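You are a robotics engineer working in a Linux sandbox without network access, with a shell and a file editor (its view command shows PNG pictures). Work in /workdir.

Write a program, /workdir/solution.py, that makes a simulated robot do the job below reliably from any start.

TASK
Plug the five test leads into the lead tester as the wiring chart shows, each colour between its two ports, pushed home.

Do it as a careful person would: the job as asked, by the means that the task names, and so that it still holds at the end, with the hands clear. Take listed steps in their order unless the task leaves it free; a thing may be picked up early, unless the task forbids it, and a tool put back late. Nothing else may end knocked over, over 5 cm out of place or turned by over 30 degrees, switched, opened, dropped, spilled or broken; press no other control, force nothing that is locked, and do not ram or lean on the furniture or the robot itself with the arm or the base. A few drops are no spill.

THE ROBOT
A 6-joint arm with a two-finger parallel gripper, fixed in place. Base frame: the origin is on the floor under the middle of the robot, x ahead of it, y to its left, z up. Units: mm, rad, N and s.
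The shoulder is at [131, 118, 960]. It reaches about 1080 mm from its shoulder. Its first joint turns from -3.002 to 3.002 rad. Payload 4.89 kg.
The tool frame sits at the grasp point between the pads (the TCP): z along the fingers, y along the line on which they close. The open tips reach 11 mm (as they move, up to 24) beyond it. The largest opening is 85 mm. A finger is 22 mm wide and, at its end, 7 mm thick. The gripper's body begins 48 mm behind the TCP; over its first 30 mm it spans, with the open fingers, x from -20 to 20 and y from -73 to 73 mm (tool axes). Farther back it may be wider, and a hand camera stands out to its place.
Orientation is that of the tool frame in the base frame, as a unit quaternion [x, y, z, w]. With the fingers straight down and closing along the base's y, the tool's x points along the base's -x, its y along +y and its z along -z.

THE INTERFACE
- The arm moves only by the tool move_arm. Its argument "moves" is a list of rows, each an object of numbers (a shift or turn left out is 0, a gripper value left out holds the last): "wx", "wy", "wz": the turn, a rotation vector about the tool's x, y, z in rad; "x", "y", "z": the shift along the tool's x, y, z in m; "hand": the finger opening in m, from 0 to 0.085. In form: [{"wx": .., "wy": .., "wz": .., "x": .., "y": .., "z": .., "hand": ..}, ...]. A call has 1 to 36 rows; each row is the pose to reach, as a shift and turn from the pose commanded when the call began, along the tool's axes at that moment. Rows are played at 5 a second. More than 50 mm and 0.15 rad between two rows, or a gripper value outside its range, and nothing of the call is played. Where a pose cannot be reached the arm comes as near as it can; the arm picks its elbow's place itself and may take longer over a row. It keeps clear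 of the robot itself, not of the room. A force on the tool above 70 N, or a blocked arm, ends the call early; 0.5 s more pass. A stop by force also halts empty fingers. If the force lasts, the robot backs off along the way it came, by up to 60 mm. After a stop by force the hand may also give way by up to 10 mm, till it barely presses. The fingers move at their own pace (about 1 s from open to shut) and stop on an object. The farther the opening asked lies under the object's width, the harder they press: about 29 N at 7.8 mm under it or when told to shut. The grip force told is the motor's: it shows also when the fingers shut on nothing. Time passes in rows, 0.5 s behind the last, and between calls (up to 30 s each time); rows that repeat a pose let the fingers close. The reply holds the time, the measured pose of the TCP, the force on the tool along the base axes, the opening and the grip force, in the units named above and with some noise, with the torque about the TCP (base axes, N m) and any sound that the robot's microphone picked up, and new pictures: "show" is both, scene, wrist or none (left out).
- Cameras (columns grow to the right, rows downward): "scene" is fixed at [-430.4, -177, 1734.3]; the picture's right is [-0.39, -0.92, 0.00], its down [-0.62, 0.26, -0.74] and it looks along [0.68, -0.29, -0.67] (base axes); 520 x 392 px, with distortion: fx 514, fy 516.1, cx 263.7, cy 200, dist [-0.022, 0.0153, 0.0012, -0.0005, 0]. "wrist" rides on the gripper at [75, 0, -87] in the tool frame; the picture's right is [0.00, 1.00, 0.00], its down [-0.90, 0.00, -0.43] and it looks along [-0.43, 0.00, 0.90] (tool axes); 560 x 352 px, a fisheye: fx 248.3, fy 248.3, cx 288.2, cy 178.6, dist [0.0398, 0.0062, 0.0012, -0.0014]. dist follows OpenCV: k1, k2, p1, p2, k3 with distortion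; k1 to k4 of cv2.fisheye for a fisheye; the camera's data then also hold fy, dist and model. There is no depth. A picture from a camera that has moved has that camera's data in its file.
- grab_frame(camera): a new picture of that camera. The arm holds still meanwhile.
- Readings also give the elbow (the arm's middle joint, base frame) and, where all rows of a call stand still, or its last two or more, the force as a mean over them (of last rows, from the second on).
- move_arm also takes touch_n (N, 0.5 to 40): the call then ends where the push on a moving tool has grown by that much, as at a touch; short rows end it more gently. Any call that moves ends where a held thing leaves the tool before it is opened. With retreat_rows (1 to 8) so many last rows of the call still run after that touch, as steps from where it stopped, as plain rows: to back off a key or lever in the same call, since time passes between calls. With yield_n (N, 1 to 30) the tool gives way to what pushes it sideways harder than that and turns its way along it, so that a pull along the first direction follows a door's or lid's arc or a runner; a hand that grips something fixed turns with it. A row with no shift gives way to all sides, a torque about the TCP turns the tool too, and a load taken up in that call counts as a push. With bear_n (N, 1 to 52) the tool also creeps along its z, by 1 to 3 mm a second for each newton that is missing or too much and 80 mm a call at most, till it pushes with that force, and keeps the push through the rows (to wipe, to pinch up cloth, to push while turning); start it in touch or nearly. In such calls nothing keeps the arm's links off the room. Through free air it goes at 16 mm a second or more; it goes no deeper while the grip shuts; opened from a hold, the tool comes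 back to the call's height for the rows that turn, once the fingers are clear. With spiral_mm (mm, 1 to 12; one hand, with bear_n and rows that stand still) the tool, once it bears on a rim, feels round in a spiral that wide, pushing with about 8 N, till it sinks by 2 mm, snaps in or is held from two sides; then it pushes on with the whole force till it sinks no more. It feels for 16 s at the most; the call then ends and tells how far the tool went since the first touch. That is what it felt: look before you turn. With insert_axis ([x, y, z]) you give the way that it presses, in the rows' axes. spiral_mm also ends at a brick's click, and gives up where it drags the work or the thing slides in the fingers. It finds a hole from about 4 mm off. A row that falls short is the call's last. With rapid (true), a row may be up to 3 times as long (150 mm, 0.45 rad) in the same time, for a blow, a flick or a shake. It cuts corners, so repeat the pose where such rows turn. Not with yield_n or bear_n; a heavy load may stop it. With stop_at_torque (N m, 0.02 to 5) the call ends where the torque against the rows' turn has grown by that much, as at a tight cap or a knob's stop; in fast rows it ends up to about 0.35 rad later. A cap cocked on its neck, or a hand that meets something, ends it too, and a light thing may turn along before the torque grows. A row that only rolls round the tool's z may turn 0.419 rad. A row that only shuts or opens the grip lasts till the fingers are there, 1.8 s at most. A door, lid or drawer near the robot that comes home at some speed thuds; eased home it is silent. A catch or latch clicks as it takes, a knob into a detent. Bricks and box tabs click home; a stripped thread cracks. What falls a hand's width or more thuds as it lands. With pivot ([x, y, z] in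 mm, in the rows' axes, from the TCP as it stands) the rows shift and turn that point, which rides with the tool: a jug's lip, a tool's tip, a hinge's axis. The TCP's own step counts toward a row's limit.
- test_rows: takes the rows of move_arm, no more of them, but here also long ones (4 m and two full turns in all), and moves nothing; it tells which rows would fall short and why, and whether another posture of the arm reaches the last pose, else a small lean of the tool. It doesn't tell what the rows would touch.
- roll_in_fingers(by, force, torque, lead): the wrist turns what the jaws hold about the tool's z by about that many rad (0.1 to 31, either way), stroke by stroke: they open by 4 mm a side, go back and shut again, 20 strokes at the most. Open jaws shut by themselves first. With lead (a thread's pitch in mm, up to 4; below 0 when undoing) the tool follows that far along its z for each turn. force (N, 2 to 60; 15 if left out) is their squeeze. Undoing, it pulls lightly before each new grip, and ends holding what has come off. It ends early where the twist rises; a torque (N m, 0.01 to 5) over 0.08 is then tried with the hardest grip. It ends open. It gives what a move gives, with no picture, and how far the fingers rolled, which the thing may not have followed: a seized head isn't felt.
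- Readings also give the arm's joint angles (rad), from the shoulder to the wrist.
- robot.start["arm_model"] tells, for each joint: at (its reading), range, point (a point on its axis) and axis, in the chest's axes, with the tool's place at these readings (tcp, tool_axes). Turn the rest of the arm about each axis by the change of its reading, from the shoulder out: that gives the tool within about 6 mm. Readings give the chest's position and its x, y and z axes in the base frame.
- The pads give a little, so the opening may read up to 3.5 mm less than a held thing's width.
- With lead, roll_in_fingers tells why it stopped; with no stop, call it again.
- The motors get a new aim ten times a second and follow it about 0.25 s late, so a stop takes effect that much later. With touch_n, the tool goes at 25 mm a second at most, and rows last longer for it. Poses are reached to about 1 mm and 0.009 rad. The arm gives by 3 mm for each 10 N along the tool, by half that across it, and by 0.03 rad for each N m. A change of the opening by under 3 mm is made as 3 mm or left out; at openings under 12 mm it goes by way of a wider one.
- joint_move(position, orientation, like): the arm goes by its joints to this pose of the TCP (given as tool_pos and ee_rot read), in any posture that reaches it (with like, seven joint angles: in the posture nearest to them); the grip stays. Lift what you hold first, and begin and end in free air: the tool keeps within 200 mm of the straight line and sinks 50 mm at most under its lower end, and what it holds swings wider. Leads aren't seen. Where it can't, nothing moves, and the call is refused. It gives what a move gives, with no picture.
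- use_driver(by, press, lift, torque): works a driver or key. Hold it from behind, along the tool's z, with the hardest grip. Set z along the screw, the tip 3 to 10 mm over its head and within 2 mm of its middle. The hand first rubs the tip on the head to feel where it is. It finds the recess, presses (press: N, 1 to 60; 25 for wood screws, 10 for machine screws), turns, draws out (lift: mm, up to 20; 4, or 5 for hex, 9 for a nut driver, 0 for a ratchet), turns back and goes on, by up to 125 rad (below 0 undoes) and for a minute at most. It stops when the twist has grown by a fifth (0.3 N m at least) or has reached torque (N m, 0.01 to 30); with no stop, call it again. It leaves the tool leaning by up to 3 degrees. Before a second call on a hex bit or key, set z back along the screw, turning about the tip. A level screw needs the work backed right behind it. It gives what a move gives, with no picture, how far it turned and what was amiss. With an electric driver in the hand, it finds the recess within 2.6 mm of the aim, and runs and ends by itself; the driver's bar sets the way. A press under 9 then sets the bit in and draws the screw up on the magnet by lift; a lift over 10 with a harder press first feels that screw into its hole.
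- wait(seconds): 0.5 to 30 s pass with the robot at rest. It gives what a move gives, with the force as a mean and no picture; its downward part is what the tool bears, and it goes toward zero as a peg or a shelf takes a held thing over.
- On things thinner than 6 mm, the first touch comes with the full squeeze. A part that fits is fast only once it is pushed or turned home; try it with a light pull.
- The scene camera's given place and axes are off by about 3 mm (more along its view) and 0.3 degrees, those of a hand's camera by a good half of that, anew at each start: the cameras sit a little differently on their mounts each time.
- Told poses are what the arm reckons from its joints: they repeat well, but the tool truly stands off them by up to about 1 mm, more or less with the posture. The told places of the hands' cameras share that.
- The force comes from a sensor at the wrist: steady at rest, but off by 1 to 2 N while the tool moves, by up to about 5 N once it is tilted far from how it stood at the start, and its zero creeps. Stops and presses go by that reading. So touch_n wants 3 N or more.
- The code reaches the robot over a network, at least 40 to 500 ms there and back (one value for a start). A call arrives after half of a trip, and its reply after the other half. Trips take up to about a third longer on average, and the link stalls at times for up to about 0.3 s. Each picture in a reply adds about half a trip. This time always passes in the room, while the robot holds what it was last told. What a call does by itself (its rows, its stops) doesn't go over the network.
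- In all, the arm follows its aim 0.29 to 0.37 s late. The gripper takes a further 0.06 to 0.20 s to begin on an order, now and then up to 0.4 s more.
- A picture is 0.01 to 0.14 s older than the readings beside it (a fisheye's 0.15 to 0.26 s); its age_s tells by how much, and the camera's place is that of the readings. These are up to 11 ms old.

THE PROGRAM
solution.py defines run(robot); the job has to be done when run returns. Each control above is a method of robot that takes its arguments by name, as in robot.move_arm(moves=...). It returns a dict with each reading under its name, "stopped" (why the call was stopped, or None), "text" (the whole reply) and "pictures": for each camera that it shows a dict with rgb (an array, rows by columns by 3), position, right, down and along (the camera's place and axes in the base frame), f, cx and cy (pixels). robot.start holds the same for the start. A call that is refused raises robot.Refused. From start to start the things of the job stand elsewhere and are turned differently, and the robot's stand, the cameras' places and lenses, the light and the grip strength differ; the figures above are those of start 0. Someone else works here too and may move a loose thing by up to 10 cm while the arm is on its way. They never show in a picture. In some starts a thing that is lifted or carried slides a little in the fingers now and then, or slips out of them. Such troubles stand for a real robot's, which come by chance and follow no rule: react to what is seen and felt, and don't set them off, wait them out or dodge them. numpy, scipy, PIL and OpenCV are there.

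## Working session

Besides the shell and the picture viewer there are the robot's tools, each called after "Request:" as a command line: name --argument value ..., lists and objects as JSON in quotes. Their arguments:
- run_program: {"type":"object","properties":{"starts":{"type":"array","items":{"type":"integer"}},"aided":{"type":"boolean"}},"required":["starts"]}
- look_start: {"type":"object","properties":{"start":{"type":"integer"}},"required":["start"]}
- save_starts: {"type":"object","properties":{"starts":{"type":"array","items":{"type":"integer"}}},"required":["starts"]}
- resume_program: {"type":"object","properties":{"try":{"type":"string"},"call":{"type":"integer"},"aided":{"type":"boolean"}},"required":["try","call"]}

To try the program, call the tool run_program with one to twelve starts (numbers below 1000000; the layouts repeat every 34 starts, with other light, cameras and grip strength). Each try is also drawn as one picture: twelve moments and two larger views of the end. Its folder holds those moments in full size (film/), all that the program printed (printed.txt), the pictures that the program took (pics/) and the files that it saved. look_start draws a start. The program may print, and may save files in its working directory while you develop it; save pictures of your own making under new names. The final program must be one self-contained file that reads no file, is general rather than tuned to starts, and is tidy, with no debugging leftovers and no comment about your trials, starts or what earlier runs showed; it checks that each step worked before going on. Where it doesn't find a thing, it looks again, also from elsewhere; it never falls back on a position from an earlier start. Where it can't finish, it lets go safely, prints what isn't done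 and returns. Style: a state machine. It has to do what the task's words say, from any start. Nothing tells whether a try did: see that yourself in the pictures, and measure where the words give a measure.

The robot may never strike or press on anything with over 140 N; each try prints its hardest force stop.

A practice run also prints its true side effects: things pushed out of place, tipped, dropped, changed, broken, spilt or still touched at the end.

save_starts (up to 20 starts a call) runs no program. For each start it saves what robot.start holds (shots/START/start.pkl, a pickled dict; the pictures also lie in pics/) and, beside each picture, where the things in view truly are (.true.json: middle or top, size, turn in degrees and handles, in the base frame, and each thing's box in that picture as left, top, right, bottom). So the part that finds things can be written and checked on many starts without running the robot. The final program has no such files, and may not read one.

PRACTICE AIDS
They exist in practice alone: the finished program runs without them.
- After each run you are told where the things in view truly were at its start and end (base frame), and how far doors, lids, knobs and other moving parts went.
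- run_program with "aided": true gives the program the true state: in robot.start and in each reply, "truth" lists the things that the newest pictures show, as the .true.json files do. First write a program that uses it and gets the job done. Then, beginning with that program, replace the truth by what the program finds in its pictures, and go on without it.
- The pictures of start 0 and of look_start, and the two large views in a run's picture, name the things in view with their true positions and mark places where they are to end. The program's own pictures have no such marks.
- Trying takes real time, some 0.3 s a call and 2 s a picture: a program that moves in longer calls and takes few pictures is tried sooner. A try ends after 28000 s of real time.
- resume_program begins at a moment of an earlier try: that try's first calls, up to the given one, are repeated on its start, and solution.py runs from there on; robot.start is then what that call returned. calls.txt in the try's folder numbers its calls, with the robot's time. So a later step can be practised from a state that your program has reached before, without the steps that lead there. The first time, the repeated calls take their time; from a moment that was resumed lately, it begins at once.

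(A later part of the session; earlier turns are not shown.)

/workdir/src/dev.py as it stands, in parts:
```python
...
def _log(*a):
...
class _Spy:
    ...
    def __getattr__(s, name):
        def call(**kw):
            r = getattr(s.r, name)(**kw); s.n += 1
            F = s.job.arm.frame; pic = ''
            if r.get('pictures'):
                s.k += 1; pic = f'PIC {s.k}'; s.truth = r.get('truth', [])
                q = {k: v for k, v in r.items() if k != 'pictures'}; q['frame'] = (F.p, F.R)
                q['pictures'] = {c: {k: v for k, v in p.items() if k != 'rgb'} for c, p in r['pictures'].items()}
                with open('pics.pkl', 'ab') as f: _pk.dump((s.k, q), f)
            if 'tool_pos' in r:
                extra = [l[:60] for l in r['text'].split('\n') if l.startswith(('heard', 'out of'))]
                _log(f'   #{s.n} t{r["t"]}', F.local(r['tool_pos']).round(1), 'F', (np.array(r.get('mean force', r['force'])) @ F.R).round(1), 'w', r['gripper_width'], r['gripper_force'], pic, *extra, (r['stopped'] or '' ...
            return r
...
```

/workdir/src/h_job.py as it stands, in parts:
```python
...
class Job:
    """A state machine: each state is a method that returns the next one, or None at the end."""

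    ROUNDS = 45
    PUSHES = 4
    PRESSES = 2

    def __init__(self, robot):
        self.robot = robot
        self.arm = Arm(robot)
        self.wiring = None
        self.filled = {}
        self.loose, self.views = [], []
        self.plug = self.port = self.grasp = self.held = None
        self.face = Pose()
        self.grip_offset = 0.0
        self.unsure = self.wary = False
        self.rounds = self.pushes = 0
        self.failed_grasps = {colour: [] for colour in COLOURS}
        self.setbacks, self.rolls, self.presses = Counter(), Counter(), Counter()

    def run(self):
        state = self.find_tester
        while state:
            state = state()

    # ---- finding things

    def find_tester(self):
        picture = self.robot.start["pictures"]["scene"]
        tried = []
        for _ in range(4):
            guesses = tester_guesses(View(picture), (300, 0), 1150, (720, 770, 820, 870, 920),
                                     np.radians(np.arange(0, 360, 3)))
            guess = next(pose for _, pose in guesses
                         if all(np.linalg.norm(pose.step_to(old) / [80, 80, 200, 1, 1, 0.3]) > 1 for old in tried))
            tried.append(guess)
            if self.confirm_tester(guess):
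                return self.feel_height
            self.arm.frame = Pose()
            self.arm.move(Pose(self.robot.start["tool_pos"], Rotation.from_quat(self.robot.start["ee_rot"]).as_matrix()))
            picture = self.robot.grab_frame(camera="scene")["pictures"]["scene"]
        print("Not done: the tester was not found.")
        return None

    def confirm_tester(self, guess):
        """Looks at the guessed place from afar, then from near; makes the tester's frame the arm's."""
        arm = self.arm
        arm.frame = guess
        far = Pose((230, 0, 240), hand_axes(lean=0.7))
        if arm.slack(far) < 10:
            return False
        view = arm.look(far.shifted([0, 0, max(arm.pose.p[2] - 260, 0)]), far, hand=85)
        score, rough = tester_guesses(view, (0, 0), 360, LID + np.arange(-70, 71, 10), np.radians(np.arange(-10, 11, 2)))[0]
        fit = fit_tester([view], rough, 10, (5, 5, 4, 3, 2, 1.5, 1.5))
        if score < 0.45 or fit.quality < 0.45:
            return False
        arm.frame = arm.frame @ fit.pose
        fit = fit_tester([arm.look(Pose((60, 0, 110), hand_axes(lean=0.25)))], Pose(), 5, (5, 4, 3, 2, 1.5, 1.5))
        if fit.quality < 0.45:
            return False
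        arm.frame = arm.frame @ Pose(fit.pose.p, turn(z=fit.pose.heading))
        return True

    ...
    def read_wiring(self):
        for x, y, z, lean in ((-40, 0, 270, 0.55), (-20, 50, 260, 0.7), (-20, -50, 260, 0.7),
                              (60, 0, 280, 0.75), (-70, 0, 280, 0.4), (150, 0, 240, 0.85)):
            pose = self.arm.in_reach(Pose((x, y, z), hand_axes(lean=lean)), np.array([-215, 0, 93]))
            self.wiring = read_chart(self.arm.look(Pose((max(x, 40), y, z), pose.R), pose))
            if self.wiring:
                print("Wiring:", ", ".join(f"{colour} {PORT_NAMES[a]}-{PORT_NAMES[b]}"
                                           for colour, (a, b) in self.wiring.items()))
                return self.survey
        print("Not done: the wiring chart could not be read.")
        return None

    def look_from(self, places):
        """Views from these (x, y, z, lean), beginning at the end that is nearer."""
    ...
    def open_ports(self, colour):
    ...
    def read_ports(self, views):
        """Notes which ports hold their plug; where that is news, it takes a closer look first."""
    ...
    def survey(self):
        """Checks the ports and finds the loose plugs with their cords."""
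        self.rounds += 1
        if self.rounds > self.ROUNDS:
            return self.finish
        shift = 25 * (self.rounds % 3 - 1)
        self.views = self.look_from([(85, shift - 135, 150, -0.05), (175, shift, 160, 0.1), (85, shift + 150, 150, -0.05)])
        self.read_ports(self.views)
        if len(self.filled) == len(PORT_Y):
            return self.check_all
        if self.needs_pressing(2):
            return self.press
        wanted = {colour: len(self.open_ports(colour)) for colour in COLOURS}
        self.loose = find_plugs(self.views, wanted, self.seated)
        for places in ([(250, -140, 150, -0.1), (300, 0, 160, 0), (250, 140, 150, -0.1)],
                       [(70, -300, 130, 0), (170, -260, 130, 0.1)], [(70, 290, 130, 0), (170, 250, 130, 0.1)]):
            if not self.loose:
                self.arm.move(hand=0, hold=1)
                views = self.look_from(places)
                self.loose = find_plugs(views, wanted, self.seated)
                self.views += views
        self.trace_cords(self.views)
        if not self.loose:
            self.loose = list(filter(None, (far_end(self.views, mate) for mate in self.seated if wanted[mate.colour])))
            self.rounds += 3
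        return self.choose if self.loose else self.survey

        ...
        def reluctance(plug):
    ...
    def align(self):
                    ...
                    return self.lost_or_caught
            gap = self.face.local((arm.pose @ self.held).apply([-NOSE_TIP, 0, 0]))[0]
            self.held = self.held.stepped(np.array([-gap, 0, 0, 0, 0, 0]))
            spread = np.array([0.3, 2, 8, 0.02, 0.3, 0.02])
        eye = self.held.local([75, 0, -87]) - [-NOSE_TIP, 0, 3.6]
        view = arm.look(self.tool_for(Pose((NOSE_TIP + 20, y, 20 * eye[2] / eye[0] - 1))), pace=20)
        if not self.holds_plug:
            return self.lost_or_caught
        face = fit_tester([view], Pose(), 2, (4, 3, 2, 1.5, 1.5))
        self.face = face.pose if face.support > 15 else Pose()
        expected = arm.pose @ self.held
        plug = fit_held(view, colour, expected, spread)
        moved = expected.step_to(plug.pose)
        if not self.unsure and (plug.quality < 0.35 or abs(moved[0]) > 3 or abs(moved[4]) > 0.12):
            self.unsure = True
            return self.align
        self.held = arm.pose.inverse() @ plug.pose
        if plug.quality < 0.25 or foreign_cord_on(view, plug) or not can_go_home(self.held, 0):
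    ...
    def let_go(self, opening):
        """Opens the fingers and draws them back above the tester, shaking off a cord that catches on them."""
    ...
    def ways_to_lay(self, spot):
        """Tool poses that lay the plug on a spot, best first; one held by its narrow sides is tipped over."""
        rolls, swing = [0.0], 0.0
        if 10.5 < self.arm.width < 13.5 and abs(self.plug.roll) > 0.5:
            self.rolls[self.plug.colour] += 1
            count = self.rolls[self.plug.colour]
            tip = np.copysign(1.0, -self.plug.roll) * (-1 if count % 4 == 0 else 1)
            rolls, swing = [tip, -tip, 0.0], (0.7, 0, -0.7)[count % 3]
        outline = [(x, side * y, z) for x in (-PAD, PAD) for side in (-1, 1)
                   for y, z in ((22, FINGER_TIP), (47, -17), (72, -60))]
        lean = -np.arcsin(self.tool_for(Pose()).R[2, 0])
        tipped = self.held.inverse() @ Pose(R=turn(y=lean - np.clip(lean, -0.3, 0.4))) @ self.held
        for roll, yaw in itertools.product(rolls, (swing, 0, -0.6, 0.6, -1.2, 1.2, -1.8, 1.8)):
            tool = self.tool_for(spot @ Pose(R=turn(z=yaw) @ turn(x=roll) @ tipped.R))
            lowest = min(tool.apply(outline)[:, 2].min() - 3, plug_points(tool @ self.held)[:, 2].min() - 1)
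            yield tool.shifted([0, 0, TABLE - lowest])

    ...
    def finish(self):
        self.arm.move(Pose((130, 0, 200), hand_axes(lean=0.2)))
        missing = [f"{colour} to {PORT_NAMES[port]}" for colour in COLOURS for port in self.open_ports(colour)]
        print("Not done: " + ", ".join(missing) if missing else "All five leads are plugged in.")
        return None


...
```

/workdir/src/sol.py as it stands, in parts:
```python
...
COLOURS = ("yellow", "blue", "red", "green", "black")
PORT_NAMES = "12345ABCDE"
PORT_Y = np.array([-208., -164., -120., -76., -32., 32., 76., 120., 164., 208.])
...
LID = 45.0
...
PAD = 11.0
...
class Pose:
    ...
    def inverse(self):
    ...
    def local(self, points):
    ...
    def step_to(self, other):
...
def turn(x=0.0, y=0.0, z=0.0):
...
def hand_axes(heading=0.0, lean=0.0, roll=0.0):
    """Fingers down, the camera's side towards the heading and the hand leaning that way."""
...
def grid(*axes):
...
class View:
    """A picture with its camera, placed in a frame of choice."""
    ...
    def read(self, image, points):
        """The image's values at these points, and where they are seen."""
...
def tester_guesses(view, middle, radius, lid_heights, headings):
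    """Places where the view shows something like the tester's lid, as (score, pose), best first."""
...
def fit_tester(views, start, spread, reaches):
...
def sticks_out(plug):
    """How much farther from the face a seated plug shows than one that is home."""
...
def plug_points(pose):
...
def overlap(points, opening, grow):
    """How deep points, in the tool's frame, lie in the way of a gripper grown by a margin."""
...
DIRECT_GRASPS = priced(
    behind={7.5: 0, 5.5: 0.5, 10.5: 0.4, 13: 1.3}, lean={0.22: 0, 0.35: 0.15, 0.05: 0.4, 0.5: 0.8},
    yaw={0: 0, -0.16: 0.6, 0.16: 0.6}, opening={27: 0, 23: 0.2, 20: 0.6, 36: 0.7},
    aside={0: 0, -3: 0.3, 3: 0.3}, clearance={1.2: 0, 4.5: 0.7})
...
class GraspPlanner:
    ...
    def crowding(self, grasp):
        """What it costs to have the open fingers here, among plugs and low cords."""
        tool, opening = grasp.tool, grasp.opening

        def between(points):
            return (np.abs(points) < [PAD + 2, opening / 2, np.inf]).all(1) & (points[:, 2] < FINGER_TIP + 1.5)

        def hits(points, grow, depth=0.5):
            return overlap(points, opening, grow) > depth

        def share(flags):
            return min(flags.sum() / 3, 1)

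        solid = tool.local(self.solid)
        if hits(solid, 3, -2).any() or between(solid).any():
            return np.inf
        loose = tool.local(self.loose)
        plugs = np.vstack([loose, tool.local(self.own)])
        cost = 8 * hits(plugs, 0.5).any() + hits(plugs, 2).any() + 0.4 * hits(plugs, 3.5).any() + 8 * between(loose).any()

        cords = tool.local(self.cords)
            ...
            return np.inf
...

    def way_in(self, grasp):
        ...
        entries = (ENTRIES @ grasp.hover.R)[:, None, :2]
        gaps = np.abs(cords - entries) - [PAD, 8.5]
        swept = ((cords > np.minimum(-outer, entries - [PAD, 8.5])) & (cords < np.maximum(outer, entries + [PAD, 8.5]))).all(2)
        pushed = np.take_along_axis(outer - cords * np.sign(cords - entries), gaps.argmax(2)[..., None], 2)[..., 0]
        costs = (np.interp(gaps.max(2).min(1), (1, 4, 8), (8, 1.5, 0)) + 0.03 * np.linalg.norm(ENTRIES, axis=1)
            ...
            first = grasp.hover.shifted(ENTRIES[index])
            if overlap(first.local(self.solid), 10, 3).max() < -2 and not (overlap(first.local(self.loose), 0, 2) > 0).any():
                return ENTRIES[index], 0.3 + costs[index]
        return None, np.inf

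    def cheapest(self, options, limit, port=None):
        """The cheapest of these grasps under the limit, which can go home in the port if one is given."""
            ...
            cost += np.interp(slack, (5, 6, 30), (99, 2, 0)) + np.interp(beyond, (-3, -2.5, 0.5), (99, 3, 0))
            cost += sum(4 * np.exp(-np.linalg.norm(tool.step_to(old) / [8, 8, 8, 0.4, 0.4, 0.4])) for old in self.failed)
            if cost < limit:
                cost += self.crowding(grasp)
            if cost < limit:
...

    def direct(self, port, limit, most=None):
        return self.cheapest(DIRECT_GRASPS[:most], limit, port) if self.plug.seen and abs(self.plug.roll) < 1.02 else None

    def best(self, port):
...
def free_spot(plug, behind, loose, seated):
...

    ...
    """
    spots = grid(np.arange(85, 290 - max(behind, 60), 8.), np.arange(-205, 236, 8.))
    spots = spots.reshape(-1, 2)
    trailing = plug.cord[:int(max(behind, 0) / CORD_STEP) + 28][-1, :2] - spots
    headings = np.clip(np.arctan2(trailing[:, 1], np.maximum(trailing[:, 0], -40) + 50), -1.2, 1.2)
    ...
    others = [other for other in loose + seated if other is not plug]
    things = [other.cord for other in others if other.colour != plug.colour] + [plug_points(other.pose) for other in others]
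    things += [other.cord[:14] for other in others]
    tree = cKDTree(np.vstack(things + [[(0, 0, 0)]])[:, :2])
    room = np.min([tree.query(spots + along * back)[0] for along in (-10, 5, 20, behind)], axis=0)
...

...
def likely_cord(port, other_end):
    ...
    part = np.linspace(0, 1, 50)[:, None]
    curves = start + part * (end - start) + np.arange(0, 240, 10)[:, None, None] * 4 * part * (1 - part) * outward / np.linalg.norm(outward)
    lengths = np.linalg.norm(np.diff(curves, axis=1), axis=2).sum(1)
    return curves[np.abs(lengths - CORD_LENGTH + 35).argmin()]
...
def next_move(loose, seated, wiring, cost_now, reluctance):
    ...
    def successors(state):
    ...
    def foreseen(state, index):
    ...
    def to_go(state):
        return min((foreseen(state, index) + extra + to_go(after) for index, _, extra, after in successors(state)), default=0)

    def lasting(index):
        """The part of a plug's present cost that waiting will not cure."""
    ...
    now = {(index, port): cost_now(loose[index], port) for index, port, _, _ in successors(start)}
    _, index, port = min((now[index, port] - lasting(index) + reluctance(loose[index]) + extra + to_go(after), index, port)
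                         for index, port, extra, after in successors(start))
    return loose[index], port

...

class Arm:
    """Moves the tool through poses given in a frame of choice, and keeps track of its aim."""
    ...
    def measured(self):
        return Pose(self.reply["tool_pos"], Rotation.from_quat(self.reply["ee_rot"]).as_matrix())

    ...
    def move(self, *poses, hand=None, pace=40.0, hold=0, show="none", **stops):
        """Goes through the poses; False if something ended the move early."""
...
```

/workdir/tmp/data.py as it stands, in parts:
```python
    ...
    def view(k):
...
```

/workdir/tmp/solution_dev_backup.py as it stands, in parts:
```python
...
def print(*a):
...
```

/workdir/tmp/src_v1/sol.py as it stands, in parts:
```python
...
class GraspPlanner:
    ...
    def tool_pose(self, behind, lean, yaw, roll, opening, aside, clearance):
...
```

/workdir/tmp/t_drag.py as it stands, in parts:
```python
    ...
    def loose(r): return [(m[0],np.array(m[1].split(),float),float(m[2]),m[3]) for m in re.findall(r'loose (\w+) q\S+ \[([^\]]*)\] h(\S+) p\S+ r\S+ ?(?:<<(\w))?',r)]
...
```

```bash
cd /workdir/src; sed -n 100,220p a_head.py; cat b_edges.py c_tester.py
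```

```text
# ---------------------------------------------------------------- pictures

class View:
    """A picture with its camera, placed in a frame of choice."""

    def __init__(self, picture, frame=Pose(), tool=None, opening=85.0):
        self.picture = picture
        self.frame = frame
        self.opening = opening
        left, _, right = np.linalg.svd(
            np.column_stack([picture["right"], picture["down"], picture["along"]]))
        self.camera = frame.inverse() @ Pose(picture["position"], left @ right)
        self.tool = tool and frame.inverse() @ tool

    def project(self, points):
        c, k = self.picture, self.picture["dist"]
        x, y, z = np.moveaxis(self.camera.local(points), -1, 0)
        if c["model"] == "fisheye":
            r = np.maximum(np.hypot(x, y), 1e-6)
            angle = np.arctan2(r, z)
            a2 = angle * angle
            scale = angle * (1 + a2 * (k[0] + a2 * (k[1] + a2 * (k[2] + a2 * k[3])))) / r
            u, v, seen = x * scale, y * scale, angle < 1.08
        else:
            seen = z > np.hypot(x, y)
            x, y = x / np.where(seen, z, np.inf), y / np.where(seen, z, np.inf)
            r2 = x * x + y * y
            scale = 1 + r2 * (k[0] + r2 * (k[1] + r2 * k[4]))
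            u = x * scale + 2 * k[2] * x * y + k[3] * (r2 + 2 * x * x)
            v = y * scale + k[2] * (r2 + 2 * y * y) + 2 * k[3] * x * y
        u, v = c["cx"] + c["f"] * u, c["cy"] + c.get("fy", c["f"]) * v
        rows, columns = c["rgb"].shape[:2]
        seen &= (u > 2) & (u < columns - 3) & (v > 2) & (v < rows - 3)
        return np.stack([u, v], -1), seen

    def clear_of_hand(self, points, margin=3.0):
        """Which points the gripper does not hide."""
        clear = np.ones(np.shape(points)[:-1], bool)
        if self.tool is None:
            return clear
        eye = self.tool.local(self.camera.p)
        ray = self.tool.local(points) - eye
        for x in (PAD + margin, 0.0, -PAD - margin):
            part = (x - eye[0]) / np.minimum(ray[..., 0], -1e-6)
            y, z = np.abs(eye[1] + part * ray[..., 1]), eye[2] + part * ray[..., 2]
            reach = np.maximum(hand_underside(y + margin, self.opening),
                               hand_underside(np.maximum(y - 3 * margin, 0), self.opening))
            clear &= (part > 1) | (z > reach + margin)
        return clear

    def read(self, image, points):
        """The image's values at these points, and where they are seen."""
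        pixels, seen = self.project(points)
        return sample(image, pixels), seen & self.clear_of_hand(points)

    @cached_property
    def balanced(self):
        """The picture in units of its usual grey."""
        rgb = cv2.GaussianBlur(self.picture["rgb"].astype(np.float32), (0, 0), 0.6) + 4
        rows, columns = rgb.shape[:2]
        middle = rgb[:rows // 2:3, columns // 5:-columns // 5:3].reshape(-1, 3)
        grey = middle.mean(1, keepdims=True)
        return rgb / (np.median(middle / grey, axis=0) * np.median(grey))

    @cached_property
    def channels(self):
        """Brightness, whiteness, and how much each pixel shows of each lead's colour."""
        grey = self.balanced.mean(2)
        plain = np.float32((np.ptp(self.balanced, axis=2) < 0.15) & (grey > 0.5) & (grey < 1.35))
        usual = ((cv2.GaussianBlur(plain * grey, (0, 0), 14) + 0.02)
                 / (cv2.GaussianBlur(plain, (0, 0), 14) + 0.02))
        red, green, blue = np.moveaxis(self.balanced, -1, 0) / usual
        return {
            "grey": grey / usual,
            "white": np.minimum(np.minimum(red, green), blue),
            "warm": 1.3 * red - 0.8 * blue,
            "yellow": np.minimum(red, green) - blue,
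            "blue": blue - np.maximum(red, green),
            "red": red - 1.2 * np.maximum(green, blue) + 0.2 * blue,
            "green": 1.5 * (green - np.maximum(red, blue)),
            "black": 1 - np.maximum(np.maximum(red, green), blue),
        }

    @cached_property
    def open_pixels(self):
        """Where the hand's camera sees the room: 1 there, 0 on the gripper and outside the lens."""
        c = self.picture
        rows, columns = c["rgb"].shape[:2]
        v, u = np.moveaxis(grid(np.arange(0, rows, 2) - c["cy"], np.arange(0, columns, 2) - c["cx"]), -1, 0) / c["f"]
        angle = np.hypot(u, v) / (1 + c["dist"][0] * (u * u + v * v))
        rays = np.stack([u, v, np.hypot(u, v) / np.tan(angle + 1e-9)], -1)
        rays /= np.linalg.norm(rays, axis=-1, keepdims=True) + 1e-9
        clear = self.clear_of_hand(self.camera.apply(300 * rays)) & (angle < 1.08)
        return cv2.resize(np.float32(clear), (columns, rows))

    @cached_property
    def cord_signs(self):
        """For each lead, how much a pixel speaks for (+) or against (-) the middle of its cord."""
        channels = self.channels
        pixels_per_mm = self.picture["f"] / (self.camera.p[2] - TABLE - 15)
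        signs = {colour: np.clip(channels[colour] / np.maximum(0.3, 0.6 * channels["grey"]) * 1.4 - 0.4, 0, 1)
                 for colour in COLOURS[:4]}
        things = np.max([*signs.values(), np.clip((channels["white"] - 1.15) / 0.2, 0, 1)], axis=0)
        # A black cord is a thin dark line with a gleam along its middle; shadows are paler.
        light = np.where(things > 0.3, np.float32(1), np.minimum(1 - channels["black"], 1.1))
        solid = cv2.morphologyEx(light, cv2.MORPH_OPEN, disc(2 * round(pixels_per_mm) + 1))
        ground = cv2.morphologyEx(solid, cv2.MORPH_CLOSE, disc(2 * round(6 * pixels_per_mm) + 1))
        signs["black"] = np.clip((0.88 - solid / ground) / 0.26, 0, 1)
        return {colour: cv2.GaussianBlur(np.maximum(sign, 0.35 * things) - 0.35, (0, 0), 1.2 * pixels_per_mm)
                * self.open_pixels for colour, sign in signs.items()}


def sample(image, pixels):
    flat = pixels.reshape(-1, 2).astype(np.float32)
    padded = np.pad(flat, ((0, -len(flat) % 256), (0, 0))).reshape(-1, 256, 2)
    values = cv2.remap(image, padded, None, cv2.INTER_LINEAR, borderMode=cv2.BORDER_REPLICATE)
    return values.reshape(-1, *image.shape[2:])[:len(flat)].reshape(pixels.shape[:-1] + image.shape[2:])


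# ---------------------------------------------------------------- fitting a known shape to pictures

@dataclass
class Fit:
    pose: Pose
    quality: float
    support: float


def match_edges(view, pose, outline, reach):
    """Looks for each edge point of the outline within `reach` pixels of where the pose puts it.

    For an eye's place and an upward direction, an outline gives points, their edges' directions
    and the channel in which each edge's left side is the brighter. Returns how each point's offset changes with the pose,
    the offsets found, and how clear they are.
    """
    points, along, channels = outline(pose.local(view.camera.p), pose.R[2])
    pixels, seen = view.project(pose.apply(points + np.vstack([np.zeros(3), np.eye(3)])[:, None]))
    seen = seen[0] & view.clear_of_hand(pose.apply(points))
    points, along, channels, pixels = points[seen], along[seen], channels[seen], pixels[:, seen]
    if not len(points):
        return np.zeros((0, 6)), np.zeros(0), np.zeros(0)
    slopes = pixels[1:] - pixels[0]
    direction = np.einsum("ni,inj->nj", along, slopes)
    length = np.linalg.norm(direction, axis=1, keepdims=True) + 1e-9
    left = direction[:, ::-1] * [1, -1] / length
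    by_shift = np.einsum("nj,inj->ni", left, slopes)

    offsets = np.arange(-np.ceil(reach) - 1.5, np.ceil(reach) + 1.6, 0.5)
    probes = pixels[0][:, None] + offsets[:, None] * left[:, None]
    profile = np.empty(probes.shape[:2])
    for name in set(channels):
        profile[channels == name] = sample(view.channels[name], probes[channels == name])
    rise, offsets = profile[:, 4:] - profile[:, :-4], offsets[2:-2]
    peaks = (rise[:, 1:-1] >= rise[:, :-2]) & (rise[:, 1:-1] >= rise[:, 2:])
    merit = peaks * np.clip(rise[:, 1:-1], 0, 0.4) * np.exp(-0.7 * (offsets[1:-1] / reach) ** 2)
    best = merit.argmax(1) + 1
    before, peak, after = (rise[np.arange(len(best)), best + k] for k in (-1, 0, 1))
    found = offsets[best] + 0.25 * np.clip((after - before) / (2 * peak - before - after + 1e-6), -1, 1)
    clearness = (merit.max(1) > 0) * np.clip((peak - 0.02) / 0.13, 0, 1)
    return np.hstack([by_shift, np.cross(points, by_shift)]), found, clearness


def fit_shape(views, outline, start, spread, reaches, expected=None):
    """The pose near `start` whose outline best meets the pictures' edges.

    `spread` tells how far it may plausibly lie from `expected`, along and about its own axes.
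    """
    pose, expected = start, expected or start
    stiffness = 1 / np.square(spread)
    for reach in reaches:
        slopes, found, clearness = (np.concatenate(part) for part in
                                    zip(*(match_edges(view, pose, outline, reach) for view in views)))
        step = np.zeros(6)
        pull = stiffness * pose.step_to(expected)
        for tolerance in (0.7 * reach, 0.4 * reach, 0.25 * reach):
            weighted = slopes.T * (clearness / (0.15 * reach ** 2 + 0.15)
                                   / (1 + ((found - slopes @ step) / tolerance) ** 2) ** 2)
            step = np.linalg.solve(weighted @ slopes + np.diag(stiffness), weighted @ found + pull)
        pose = pose.stepped(step)
    agreement = clearness * np.exp(-((found - slopes @ step) / 0.8) ** 2)
    return Fit(pose, agreement.sum() / (len(agreement) + 3), agreement.sum())


# ---------------------------------------------------------------- the tester and its chart

def lid_pattern(step):
    """The dark marks on the tester's lid: a row of port names and a display."""
    x, y = np.moveaxis(grid(np.arange(-90, -1, step), np.arange(-230, 231, step)), -1, 0)
    names = (np.abs(y[..., None] - PORT_Y).min(-1) < 10) & (abs(x + 17) < 13)
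    display = (abs(y - 160) < 56) & (abs(x + 72) < 16)
    return cv2.GaussianBlur(np.float32(0.7 * names + display), (0, 0), 4 / step)


def correlate(image, pattern, floor):
    """Normalised correlation, by the pattern's first corner; the floor damps flat places."""
    pattern = pattern - pattern.mean()
    match = cv2.matchTemplate(image, pattern / np.linalg.norm(pattern), cv2.TM_CCORR)
    mean, square = (cv2.blur(a, pattern.shape[::-1], anchor=(0, 0))[:len(match), :match.shape[1]]
                    for a in (image, image * image))
    return match / np.sqrt(pattern.size * (np.maximum(square - mean * mean, 0) + floor))


def tester_guesses(view, middle, radius, lid_heights, headings):
    """Places where the view shows something like the tester's lid, as (score, pose), best first."""
    step = 5.0
    pattern = lid_pattern(step)
    name_rows = 12
    span = np.arange(-radius, radius + 1, step)
    light = np.log(view.picture["rgb"].astype(np.float32).mean(2) + 10)
    guesses = []
    for height in lid_heights:
        top, seen = view.read(light, grid(span + middle[0], span + middle[1], [height])[:, :, 0])
        top = cv2.GaussianBlur(top, (0, 0), 0.8)
        marks = np.float32(np.clip(cv2.morphologyEx(top, cv2.MORPH_BLACKHAT, disc(11)), 0, 0.6) * seen)
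        for heading in headings:
            spin = cv2.getRotationMatrix2D((radius / step, radius / step), -np.degrees(heading), 1)
            turned = cv2.warpAffine(marks, spin, marks.shape)
            whole = correlate(turned, pattern, 0.003)
            names = correlate(turned, pattern[name_rows:], 0.003)[name_rows:]
            _, score, _, (column, row) = cv2.minMaxLoc(np.minimum(whole, names) + whole + names)
            place = turn(z=heading) @ [span[row] + 90, span[column] + 230, height - LID]
            guesses.append((score / 3, Pose(place + [middle[0], middle[1], 0], turn(z=heading))))
    return sorted(guesses, key=lambda guess: -guess[0])


def face_edges():
    """Edge points of the two dark strips on the tester's face and of the ports in them."""
    boxes = [(side * 119.8, 107.5, 17.0, 22, 5) for side in (-1, 1)]
    boxes += [(y, 5.45, 3.95, 2, 2) for y in PORT_Y]
    points, along = [], []
    for middle, half_y, half_z, count_y, count_z in boxes:
        for side in (-1, 1):
            for part in (np.arange(count_y) + 0.5) / count_y * 2 - 1:
                points.append((0, middle + part * half_y * 0.9, side * half_z))
                along.append((0, side, 0))
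            for part in (np.arange(count_z) + 0.5) / count_z * 2 - 1:
                points.append((0, middle + side * half_y, part * half_z * 0.7))
                along.append((0, 0, -side))
    return np.array(points, float), np.array(along, float), np.full(len(points), "grey")


FACE_EDGES = face_edges()


def fit_tester(views, start, spread, reaches):
    return fit_shape(views, lambda eye, up: FACE_EDGES, start,
                     (spread, spread, spread, 0.002, 0.002, 0.002 * spread), reaches)


def trued(view):
    """The view with its camera's place corrected by the tester's face, if it shows enough of that."""
    face = fit_tester([view], Pose(), 1.5, (4, 3, 2, 1.5, 1.5))
    return View(view.picture, view.frame @ face.pose, view.frame @ view.tool, view.opening) if face.support > 20 else view


def read_chart(view):
    """The chart's wiring as {colour: (digit port, letter port)}, or None.

    Just under the chart's row of sockets, ten lines run down side by side, spaced like the ports.
    """
    slope_up = np.array([-0.6, 0, 0.8])
    up, across = np.moveaxis(grid(np.arange(-130, 131, 1.5), np.arange(-320, 321, 1.0)), -1, 0)
    votes = Counter()
    for slant in np.arange(-0.12, 0.121, 0.02):
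        points = [-215, 0, 93] + (up + slant * across)[..., None] * slope_up + across[..., None] * [0, 1, 0]
        rgb, seen = view.read(view.balanced, points)
        rgb = cv2.blur(rgb, (1, 3))
        ink = np.log(cv2.morphologyEx(rgb, cv2.MORPH_CLOSE, np.ones((1, 21))) / rgb) * seen[..., None]
        for row in ink:
            lines, _ = find_peaks(row.sum(1), prominence=0.25, distance=12)
            for first in range(len(lines) - 9):
                ten = lines[first:first + 10]
                gaps = np.diff(ten) / np.diff(PORT_Y)
                if np.ptp(gaps) < 0.3 * gaps.mean():
                    votes[wiring_of(row[ten])] += 1
    votes.pop(None, None)
    ranked = votes.most_common(2) + [(None, 0)] * 2
    if ranked[0][1] < 4 + 3 * ranked[1][1]:
        return None
    return dict(zip(COLOURS, ranked[0][0]))


def wiring_of(inks):
    """Port pairs by colour from the light that ten lines take up, if each half has every colour."""
    known = np.array([(0.12, 0.22, 0.66), (0.56, 0.34, 0.10), (0.12, 0.45, 0.43),
                      (0.48, 0.17, 0.35), (0.33, 0.33, 0.33)])
    share = inks / inks.sum(1, keepdims=True)
    nearest = np.linalg.norm(share[:, None] - known, axis=2).argmin(1).tolist()
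    if len(set(nearest[:5])) < 5 or len(set(nearest[5:])) < 5:
        return None
    return tuple((nearest.index(k), nearest.index(k, 5)) for k in range(5))
```

```bash
cd /workdir/src; cat d_plugs.py e_cords.py; cat build.sh
```

```text
# ---------------------------------------------------------------- plugs

def plug_edges():
    """Points on the edges of a plug's three boxes, with the two faces that meet there."""
    rows = []
    for part, (middle, half) in enumerate((NOSE, BODY, COLLAR)):
        for first, second, length in ((0, 1, 2), (1, 2, 0), (2, 0, 1)):
            count = 2 * max(1, round(half[length] / 3.5))
            for a, b, place in itertools.product((-1, 1), (-1, 1), (np.arange(count) + 0.5) / count * 2 - 1):
                one, other, along = np.eye(3)[[first, second, length]] * [[a], [b], [place]]
                rows.append(((one + other + along) * half + [middle, 0, 0], one, other, part))
    return tuple(np.array(column) for column in zip(*rows))


PLUG_EDGES = plug_edges()


def ray_span(points, eye, box, grow):
    """Where the lines from points (0) to the eye (1) enter and leave a box."""
    ray = eye - points + 1e-9
    ends = (np.multiply.outer((-1, 1), np.add(box[1], grow))[:, None] + [box[0], 0, 0] - points) / ray
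    return ends.min(0).max(1), ends.max(0).min(1)


def plug_outline(colour, with_nose=True, light="white"):
    points, one, other, part = PLUG_EDGES
    along = np.cross(one, other)
    channels = np.where(part == 2, colour, light)

    def outline(eye, up):
        sight = eye - points
        sight /= np.linalg.norm(sight, axis=1, keepdims=True)
        facing = np.stack([(sight * one).sum(1), (sight * other).sum(1)])
        sign = (facing[0] > 0) * 1.0 - (facing[1] > 0)
        lighter = (one - other) @ up
        crease = (facing.min(0) > 0.25) & (part == 1) & (np.abs(lighter) > 0.5)
        sign[crease] = np.sign(lighter[crease])
        for index, box in enumerate((NOSE, BODY, COLLAR)):
            if index == 0 and not with_nose:
                sign[part == 0] = 0
                continue
            enter, leave = ray_span(points, eye, box, 0.3)
            crossed = (part != index) & (enter < leave)
            white_on_white = (part < 2) & (index < 2)
            sign[crossed & (white_on_white | (leave > 0.008))] = 0
        keep = sign != 0
        return points[keep], along[keep] * sign[keep, None], channels[keep]

    return outline


@dataclass
class Plug:
    colour: str
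    pose: Pose
    quality: float
    cord: np.ndarray = None

    @property
    def seen(self):
        return self.quality > 0.36

    @property
    def roll(self):
        """How far it is rolled off its wide side, within a quarter turn either way."""
        return (np.arctan2(self.pose.R[2, 1], self.pose.R[2, 2]) + np.pi / 2) % np.pi - np.pi / 2


def upright(pose):
    """A plug looks and fits the same upside down."""
    return pose if pose.R[2, 2] >= 0 else pose.stepped(np.array([0, 0, 0, np.pi, 0, 0]))


def colour_mask(view, colour):
    low, high = (0.38, 0.55) if colour == "black" else (0.12, 0.35)
    return np.clip((view.channels[colour] - low) / (high - low), 0, 1)


def plug_patterns(step, headings):
    """What a plug looks like from above at each heading: its white part, and its collar."""
    span = np.arange(-27, 27.1, step)
    x, y, _ = np.stack([grid(span, span, [0]).reshape(-1, 3) @ turn(z=heading) for heading in headings]).T
    body = ((abs(x - 1) < 10) & (abs(y) < 6.5)) | ((abs(x + 13) < 4) & (abs(y) < 4))
    around = (abs(x + 5) < 20) & (abs(y) < 15) & ((abs(y) > 11) | (x < -21))
    collar = (abs(x - 16) < 2.5) & (abs(y) < 5.5)
    body, around, collar = (np.float32(part / part.sum(0)) for part in (body, around, collar))
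    return len(span), body - 0.6 * around, collar - 1.3 * around


def plug_guesses(view, colours, most=4):
    """Places where the view shows a white body next to a collar, as (score, colour, pose on the table)."""
    step, headings = 1.5, np.radians(np.arange(0, 360, 10))
    size, body, collar = plug_patterns(step, headings)
    plane = grid(np.arange(-50, 480, step), np.arange(-480, 480, step), [TABLE + 6])[:, :, 0]
    pixels, seen = view.project(plane)
    seen[seen] = view.clear_of_hand(plane[seen])
    white = sample(np.clip((view.channels["white"] - 1.05) / 0.3, 0, 1), pixels) * np.float32(seen)
    likely = (cv2.blur(white, (7, 7)) > 0.45) & (cv2.blur(white, (size, size)) < 0.65)

    def response(image, pattern, where):
        windows = np.lib.stride_tricks.sliding_window_view(np.pad(image, size // 2), (size, size))
        return np.maximum(windows[where].reshape(-1, size * size) @ pattern, 0)

    guesses = []
    for colour in colours:
        mask = sample(colour_mask(view, colour), pixels) * np.float32(seen)
        where = likely & (cv2.dilate(cv2.blur(mask, (3, 3)), disc(25)) > 0.4)
        scores, places = response(white, body, where) * response(mask, collar, where), plane[where]
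        for _ in range(most):
            if not scores.size or scores.max() < 0.14:
                break
            place, heading = np.unravel_index(scores.argmax(), scores.shape)
            guesses.append((scores.max(), colour, Pose(places[place], turn(z=headings[heading]))))
            scores[np.linalg.norm(places - places[place], axis=1) < 11] = 0
    return guesses


def fit_plug(views, colour, starts, reaches=(4, 3, 2.5, 2, 1.5, 1.5)):
    """The best fit of a plug from several starting poses."""
    outline = plug_outline(colour)
    spread = (6, 6, 6, 0.3, 0.2, 0.3)
    rough = sorted((fit_shape(views, outline, start, spread, reaches[:3]) for start in starts),
                   key=lambda fit: -fit.quality)
    best = max((fit_shape(views, outline, fit.pose, spread, reaches[2:]) for fit in rough[:3]),
               key=lambda fit: fit.quality)
    return Plug(colour, upright(best.pose), best.quality)


def lying_starts(view, pose):
    """A guess on the table, also raised towards the camera and rolled."""
    ray = view.camera.p - pose.p
    raised = [pose.shifted(ray * height / ray[2]) for height in (0, 10, 22, 35)]
    return raised + [pose.shifted(ray * 2 / ray[2]) @ Pose(R=turn(x=roll)) for roll in (-0.75, 0.75, np.pi / 2)]


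def hanging_starts(view, pose):
    """A guess on the table as a plug that is caught up in cords would look from there."""
    ray = view.camera.p - pose.p
    return [pose.shifted(ray * height / ray[2]) @ Pose(R=turn(z=yaw) @ turn(y=pitch) @ turn(x=roll))
            for height, (pitch, yaw), roll in itertools.product(
                (8, 17, 27, 40), ((0.5, 0), (-0.55, 0), (-1.1, -0.4), (-1.1, 0.4)), (0, np.pi / 2))]


def find_plugs(views, wanted, known):
    """The plugs in the views besides the known ones: at most wanted[colour] of each colour."""
    colours = [colour for colour in wanted if wanted[colour]]
    guesses = sorted(((*guess, view) for view in views for guess in plug_guesses(view, colours)),
                     key=lambda guess: -guess[0])
    sure, fitted = [], []
    for starts, radius in ((lying_starts, np.inf), (hanging_starts, 290)):
        for _, colour, pose, view in guesses:
            spot = view.project(pose.p)[0]
            explained = any(plug.colour == colour and np.linalg.norm(view.project(plug.pose.p)[0] - spot) < 7
                            for plug in sure + known)
            complete = sum(plug.colour == colour for plug in sure) >= wanted[colour]
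            if explained or complete or np.linalg.norm(pose.p) > radius:
                continue
            plug = fit_plug(views, colour, starts(view, pose))
            if is_new(plug, sure + known):
                fitted.append(plug)
                if plug.quality > 0.58:
                    sure.append(plug)
    plugs = []
    for plug in sorted(fitted, key=lambda plug: -plug.quality):
        if sum(other.colour == plug.colour for other in plugs) < wanted[plug.colour] and is_new(plug, plugs):
            plugs.append(plug)
    return plugs


def is_new(plug, known):
    """Whether a fit can be a loose plug, and not one of the known ones over again."""
    x, _, z = plug.pose.p
    doubt = 22 * (plug.quality < 0.55)
    return plug.seen and x > 4 and z > TABLE - 10 and all(
        np.linalg.norm(other.pose.p - plug.pose.p) > 10 + doubt * (other.colour == plug.colour) for other in known)


def home_pose(port):
    return Pose((HOME, PORT_Y[port], 0))


def fit_seated(views, colour, port):
    """The plug of this colour as it sits in this port."""
    home, outline = home_pose(port), plug_outline(colour, with_nose=False)
    fit = max((fit_shape(views, outline, home.shifted([out, 0, 0]), (4, 1, 0.5, 0.02, 0.04, 0.03),
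                         (3, 2, 1.5, 1.5)) for out in (0, 5)), key=lambda fit: fit.quality)
    return Plug(colour, fit.pose, fit.quality)


def sticks_out(plug):
    """How much farther from the face a seated plug shows than one that is home."""
    return plug.pose.p[0] - HOME - 0.45


def fit_held(view, colour, expected, spread):
    """The plug between the fingers, seen against the tester's dark strip; it may have slid or tipped."""
    bare = View(view.picture, view.frame)
    outline = plug_outline(colour, light="warm")
    starts = [expected.stepped(np.array([shift * min(spread[0], 4), 0, shift * min(spread[2], 4), 0, tip, 0]))
              for shift in (0, -1, 1, -2.2, 2.2) for tip in (0, -0.2, 0.2)]
    fit = max((fit_shape([bare], outline, start, spread, (5, 4, 3, 2, 1.5, 1.2, 1.2), expected) for start in starts),
              key=lambda fit: fit.quality)
    return Plug(colour, fit.pose, fit.quality)


def foreign_cord_on(view, plug):
    """Whether another lead's colour shows on the plug's white part."""
    pixels, _ = view.project(plug.pose.apply(grid(np.arange(-17, 11.), np.arange(-4, 4.1), [5])))
    return any((sample(view.channels[colour], pixels) > 0.3).mean() > 0.06
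               for colour in COLOURS if colour not in (plug.colour, "black"))


# ---------------------------------------------------------------- cords

CORD_STEP = 5.0
BENDS = np.array([(np.cos(angle), np.sin(angle) * np.cos(side), np.sin(angle) * np.sin(side), cost)
                  for angle, count, cost in ((0, 1, 0), (0.17, 6, 0.03), (0.42, 8, 0.15), (0.95, 8, 0.6))
                  for side in np.arange(count) * 2 * np.pi / count])


def cord_evidence(views, colour, points):
    evidence = 0
    for view in views:
        pixels, seen = view.project(points)
        sign = seen * sample(view.cord_signs[colour], pixels)
        evidence = evidence + np.interp(sign, (-0.35, 0, 0.25, 0.65), (-0.7, 0, 0.35, 0.55))
    return evidence / len(views)


def trace_cord(views, plug, length, beam=200):
    """Follows a plug's cord through the views, keeping the best few paths at each step."""
    paths = plug.pose.apply([[(COLLAR_END - CORD_STEP, 0, 0), (COLLAR_END, 0, 0)]])
    scores = np.zeros(1)
    for _ in range(int(length / CORD_STEP)):
        ahead = (paths[:, -1] - paths[:, -2]) / CORD_STEP
        left = np.cross([0.01, 0, 1], ahead)
        left /= np.linalg.norm(left, axis=1, keepdims=True)
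        ways = np.einsum("bk,knj->nbj", BENDS[:, :3], np.stack([ahead, left, np.cross(ahead, left)]))
        ends = paths[:, -1, None] + CORD_STEP * ways
        earlier = np.diff(paths[:, -7:], axis=1)[:, :1] / CORD_STEP
        unlikely = (BENDS[:, 3] + 3 * ((ways * earlier).sum(2) < -0.4) + 0.6 * ways[..., 2] ** 4
                    + np.interp(ends[..., 2], (TABLE - 9, TABLE + 0.5, 8, 60), (3, 0, 0, 2)) + 3 * (ends[..., 0] < 2))
        total = (scores[:, None] + 2 * cord_evidence(views, plug.colour, ends) - unlikely).ravel()
        ends = ends.reshape(-1, 3)
        order = np.argsort(-total)
        _, first = np.unique(np.rint(ends[order] / 1.6) @ [1, 1e3, 1e6], return_index=True)
        keep = order[np.sort(first)[:beam]]
        paths, scores = np.concatenate([paths[keep // len(BENDS)], ends[keep, None]], axis=1), total[keep]
    path = paths[0, 1:]
    path = path[:np.cumsum(cord_evidence(views, plug.colour, path) - 0.05).argmax() + 2]
    path[path[:, 2] < TABLE + 4, 2] = TABLE + 2
    return path


def far_end(views, plug):
    """The plug at the other end of this one's cord, as far as the cord alone tells."""
    cord = trace_cord(views, plug, CORD_LENGTH)[::-1]
    if len(cord) < 30:
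        return None
    ahead, left, _ = cord[3] - cord[0]
    pose = Pose(cord[0], turn(z=np.arctan2(left, ahead))) @ Pose((-COLLAR_END, 0, 0))
    return Plug(plug.colour, pose, 0.0, cord[:50])


cd /workdir/src; cat [a-z]_*.py > sol.py; python3 -m py_compile sol.py
if [ "$1" = dev ]; then cat sol.py dev.py > /workdir/solution.py; fi
if [ "$1" = final ]; then cp sol.py /workdir/solution.py; fi
```

```bash
cd /workdir/src; cp -r ../src ../tmp/src_017; python3 - <<'E'
p='h_job.py'; s=open(p).read()
def rep(a,b):
    global s
    assert s.count(a)==1,(s.count(a),a)
    s=s.replace(a,b)
rep('''    PRESSES = 2

''','''    PRESSES = 2
    FAULTS = 5

''')
rep("self.rounds = self.pushes = 0","self.rounds = self.pushes = self.faults = 0")
rep('''        while state:
            state = state()

''','''        while state:
            try:
                state = state()
            except (self.robot.Refused, ArithmeticError, LookupError, ValueError, cv2.error) as fault:
                state = self.after_fault(state, fault)

    def after_fault(self, state, fault):
        """After a refused call or a reckoning that failed: lays down what is held and begins afresh."""
        print(f"Fault in {state.__name__}: {fault}")
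        self.faults += 1
        if state == self.finish:
            return self.report
        if self.arm.grips and state not in (self.press, self.release, self.abandon):
            return self.abandon if state == self.park else self.park
        if self.faults > self.FAULTS:
            return self.finish
        return self.abandon if self.wiring else self.find_tester

    def abandon(self):
        self.let_go(25)
        return self.survey

''')
rep('''        picture = self.robot.start["pictures"]["scene"]
        tried = []
        for _ in range(4):
            guesses =''','''        start, tried = self.robot.start, []
        for _ in range(4):
            self.arm.frame = Pose()
            self.arm.move(tool_pose(start), hand=85)
            picture = self.robot.grab_frame(camera="scene")["pictures"]["scene"]
            guesses =''')
rep('''                return self.feel_height
            self.arm.frame = Pose()
            self.arm.move(Pose(self.robot.start["tool_pos"], Rotation.from_quat(self.robot.start["ee_rot"]).as_matrix()))
            picture = self.robot.grab_frame(camera="scene")["pictures"]["scene"]
        print("Not done: the tester was not found.")
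        return None
''','''                return self.feel_height
        print("The tester was not found.")
        return self.report
''')
rep('''        start, tried = self.robot.start, []''','''        tried = []''')
rep('''tool_pose(start), hand=85''','''tool_pose(self.robot.start), hand=85''')
rep('''        arm.frame = guess
''','''        arm.frame, arm.camera_error = guess, np.zeros(3)
''')
rep('''        print("Not done: the wiring chart could not be read.")
        return None
''','''        print("The wiring chart could not be read.")
        return self.finish
''')
rep('''        self.read_ports(self.views)
        if len(self.filled) == len(PORT_Y):
            return self.check_all''','''        if all(fit_face(view).support < 20 for view in self.views):
            self.rounds += 10
            return self.find_tester
        self.read_ports(self.views)
        if len(self.filled) == len(PORT_Y):
            return self.check_all''')
rep('''        face = fit_tester([view], Pose(), 2, (4, 3, 2, 1.5, 1.5))
''','''        face = fit_face(view, 2)
''')
rep('''        tipped = self.held.inverse() @ Pose(R=turn(y=lean - np.clip(lean, -0.3, 0.4))) @ self.held
''','''        less_lean = Pose(R=turn(y=lean - np.clip(lean, -0.3, 0.4)))
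''')
rep('''spot @ Pose(R=turn(z=yaw) @ turn(x=roll) @ tipped.R))''','''spot @ Pose(R=turn(z=yaw) @ turn(x=roll))) @ less_lean''')
rep('''        self.arm.move(Pose((130, 0, 200), hand_axes(lean=0.2)))
        missing = [f"{colour} to {PORT_NAMES[port]}" for colour in COLOURS for port in self.open_ports(colour)]
        print("Not done: " + ", ".join(missing) if missing else "All five leads are plugged in.")
        return None
''','''        self.arm.move(Pose((130, 0, 200), hand_axes(lean=0.2)), hand=85)
        return self.report

    def report(self):
        if not self.wiring:
            print("Not done: plugging in the five leads.")
            return None
        missing = [f"{colour} to {PORT_NAMES[port]}" for colour in COLOURS for port in self.open_ports(colour)]
        missing += [f"pushing {PORT_NAMES[port]} home" for port, plug in self.filled.items() if sticks_out(plug) > 1.5]
        print("Not done: " + ", ".join(missing) if missing else "All five leads are plugged in.")
        return None
''')
open(p,'w').write(s)

p='g_arm.py'; s=open(p).read()
rep('''class Arm:''','''def tool_pose(reply):
    return Pose(reply["tool_pos"], Rotation.from_quat(reply["ee_rot"]).as_matrix())


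class Arm:''')
rep('''        return Pose(self.reply["tool_pos"], Rotation.from_quat(self.reply["ee_rot"]).as_matrix())''','''        return tool_pose(self.reply)''')
rep('''    @property
    def force(self):''','''    @property
    def grips(self):
        return self.reply["gripper_force"] > 5 and self.width > 1.5

    @property
    def force(self):''')
open(p,'w').write(s)

p='c_tester.py'; s=open(p).read()
rep('''def trued(view):
    """The view with its camera's place corrected by the tester's face, if it shows enough of that."""
    face = fit_tester([view], Pose(), 1.5, (4, 3, 2, 1.5, 1.5))
    return View(view.picture, view.frame @ face.pose, view.frame @ view.tool, view.opening) if face.support > 20 else view
''','''def fit_face(view, spread=1.5):
    """Where one view shows the tester, near the place where it is taken to be."""
    return fit_tester([view], Pose(), spread, (4, 3, 2, 1.5, 1.5))


def trued(view):
    """The view with its camera's place corrected by the tester's face, if it shows enough of that."""
    face = fit_face(view)
    if face.support <= 20:
        return view
    return View(view.picture, view.frame @ face.pose, view.frame @ view.tool, view.opening)
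''')
open(p,'w').write(s)
E
sh build.sh; awk 'length>120{print FILENAME":"FNR": "length}' [a-h]_*.py; python3 -m pyflakes sol.py 2>&1 | head
```

```text
b_edges.py:14: 122
f_plan.py:135: 122
f_plan.py:158: 127
f_plan.py:164: 125
f_plan.py:185: 121
f_plan.py:196: 122
f_plan.py:240: 124
f_plan.py:261: 140
f_plan.py:324: 126
f_plan.py:336: 123
h_job.py:75: 124
h_job.py:155: 123
python3.13: No module named pyflakes
```

```bash
cd /workdir/src; python3 - <<'E'
def rep(a,b):
    global s
    assert s.count(a)==1,(s.count(a),a)
    s=s.replace(a,b)
p='h_job.py'; s=open(p).read()
rep('''            return self.finish
        return self.abandon if self.wiring else self.find_tester''','''            return self.finish if self.wiring else self.report
        return self.abandon if self.wiring else self.find_tester''')
rep('''        print("The wiring chart could not be read.")
        return self.finish''','''        print("The wiring chart could not be read.")
        return self.report''')
rep('''        tried = []
''','''        self.wiring, tried = None, []
''')
rep('''        score, rough = tester_guesses(view, (0, 0), 360, LID + np.arange(-70, 71, 10), np.radians(np.arange(-10, 11, 2)))[0]
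''','''        heights, headings = LID + np.arange(-70, 71, 10), np.radians(np.arange(-10, 11, 2))
        score, rough = tester_guesses(view, (0, 0), 360, heights, headings)[0]
''')
rep('''        self.views = self.look_from([(85, shift - 135, 150, -0.05), (175, shift, 160, 0.1), (85, shift + 150, 150, -0.05)])
''','''        self.views = self.look_from([(85, shift - 135, 150, -0.05), (175, shift, 160, 0.1),
                                     (85, shift + 150, 150, -0.05)])
''')
open(p,'w').write(s)
p='b_edges.py'; s=open(p).read()
rep('''    and the channel in which each edge's left side is the brighter. Returns how each point's offset changes with the pose,
    the offsets found, and how clear they are.''','''    and the channel in which each edge's left side is the brighter. Returns how each point's offset
    changes with the pose, the offsets found, and how clear they are.''')
open(p,'w').write(s)
p='f_plan.py'; s=open(p).read()
rep('''        cost = 8 * hits(plugs, 0.5).any() + hits(plugs, 2).any() + 0.4 * hits(plugs, 3.5).any() + 8 * between(loose).any()
''','''        cost = (8 * hits(plugs, 0.5).any() + hits(plugs, 2).any() + 0.4 * hits(plugs, 3.5).any()
                + 8 * between(loose).any())
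''')
rep('''        gaps = np.abs(cords - entries) - [PAD, 8.5]
        swept = ((cords > np.minimum(-outer, entries - [PAD, 8.5])) & (cords < np.maximum(outer, entries + [PAD, 8.5]))).all(2)
''','''        shut = np.array([PAD, 8.5])
        gaps = np.abs(cords - entries) - shut
        swept = ((cords > np.minimum(-outer, entries - shut)) & (cords < np.maximum(outer, entries + shut))).all(2)
''')
rep('''            if overlap(first.local(self.solid), 10, 3).max() < -2 and not (overlap(first.local(self.loose), 0, 2) > 0).any():
''','''            if (overlap(first.local(self.solid), 10, 3).max() < -2
                    and not (overlap(first.local(self.loose), 0, 2) > 0).any()):
''')
rep('''            cost += sum(4 * np.exp(-np.linalg.norm(tool.step_to(old) / [8, 8, 8, 0.4, 0.4, 0.4])) for old in self.failed)
''','''            cost += sum(4 * np.exp(-np.linalg.norm(tool.step_to(old) / [8, 8, 8, 0.4, 0.4, 0.4]))
                        for old in self.failed)
''')
rep('''        return self.cheapest(DIRECT_GRASPS[:most], limit, port) if self.plug.seen and abs(self.plug.roll) < 1.02 else None
''','''        if not self.plug.seen or abs(self.plug.roll) > 1.02:
            return None
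        return self.cheapest(DIRECT_GRASPS[:most], limit, port)
''')
rep('''    things = [other.cord for other in others if other.colour != plug.colour] + [plug_points(other.pose) for other in others]
    things += [other.cord[:14] for other in others]
''','''    things = [other.cord[:14] if other.colour == plug.colour else other.cord for other in others]
    things += [plug_points(other.pose) for other in others]
''')
rep('''    spots = grid(np.arange(85, 290 - max(behind, 60), 8.), np.arange(-205, 236, 8.))
    spots = spots.reshape(-1, 2)
''','''    spots = grid(np.arange(85, 290 - max(behind, 60), 8.), np.arange(-205, 236, 8.)).reshape(-1, 2)
''')
rep('''    curves = start + part * (end - start) + np.arange(0, 240, 10)[:, None, None] * 4 * part * (1 - part) * outward / np.linalg.norm(outward)
''','''    bulge = 4 * part * (1 - part) * outward / np.linalg.norm(outward)
    curves = start + part * (end - start) + np.arange(0, 240, 10)[:, None, None] * bulge
''')
rep('''        return min((foreseen(state, index) + extra + to_go(after) for index, _, extra, after in successors(state)), default=0)
''','''        return min((foreseen(state, index) + extra + to_go(after) for index, _, extra, after in successors(state)),
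                   default=0)
''')
rep('''    _, index, port = min((now[index, port] - lasting(index) + reluctance(loose[index]) + extra + to_go(after), index, port)
                         for index, port, extra, after in successors(start))
''','''    costs = {(index, port): now[index, port] - lasting(index) + reluctance(loose[index]) + extra + to_go(after)
             for index, port, extra, after in successors(start)}
    index, port = min(costs, key=costs.get)
''')
open(p,'w').write(s)
p='dev.py'; s=open(p).read()
rep('''        state = state()
        if name in''','''        try:
            state = state()
        except (robot.Refused, ArithmeticError, LookupError, ValueError, cv2.error) as fault:
            import traceback; _log(traceback.format_exc())
            state = job.after_fault(state, fault); continue
        if name in''')
rep('''            if r.get('pictures'):''','''            if r.get('pictures'):''')
open(p,'w').write(s)
E
sh build.sh dev; awk 'length>120{print FILENAME":"FNR": "length}' [a-h]_*.py; cat ../tmp/tr.py; python3 - <<'E'
import ast,re
src=open('/workdir/src/sol.py').read()
t=ast.parse(src)
names=[n.name for n in ast.walk(t) if isinstance(n,(ast.FunctionDef,ast.ClassDef))]+[x.id for n in t.body if isinstance(n,ast.Assign) for x in n.targets if isinstance(x,ast.Name)]
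print([n for n in names if len(re.findall(r'\b'+n+r'\b',src))<2])
E
```

```text
import sys,re
# prints the rounds that went wrong (or all with -a); -v adds the calls
run=sys.argv[1]; L=open(f'/workdir/runs/{run}/log.txt').read().split('== survey')
most=int(sys.argv[3]) if len(sys.argv)>3 else 99; verbose='v' in sys.argv[2]; n=0
for k,r in enumerate(L[1:],1):
    bad='Trying again' in r or 'pop' in r or 'lost' in r or r.count('== align')>1 or r.count('== push')>1 or 'thud' in r
    if not(bad or 'a' in sys.argv[2]): continue
    n+=1
    if n>most: break
    print(f'--- round {k}'); after=False
    for l in r.split('\n'):
        if l.startswith('== take'): after=True
        if l.startswith('      plug') or l.startswith('>>') or (bad and 'fit_held' in l) or (bad and 'truth-est' in l) or 'pop' in l or 'thud' in l or (verbose and after and (l.startswith('   #') or l.startswith('=='))):
            print(re.sub(r' +',' ',l).replace('stopped in row','row').replace('[ ','[').replace(' ]',']')[:190])
['__matmul__']
```

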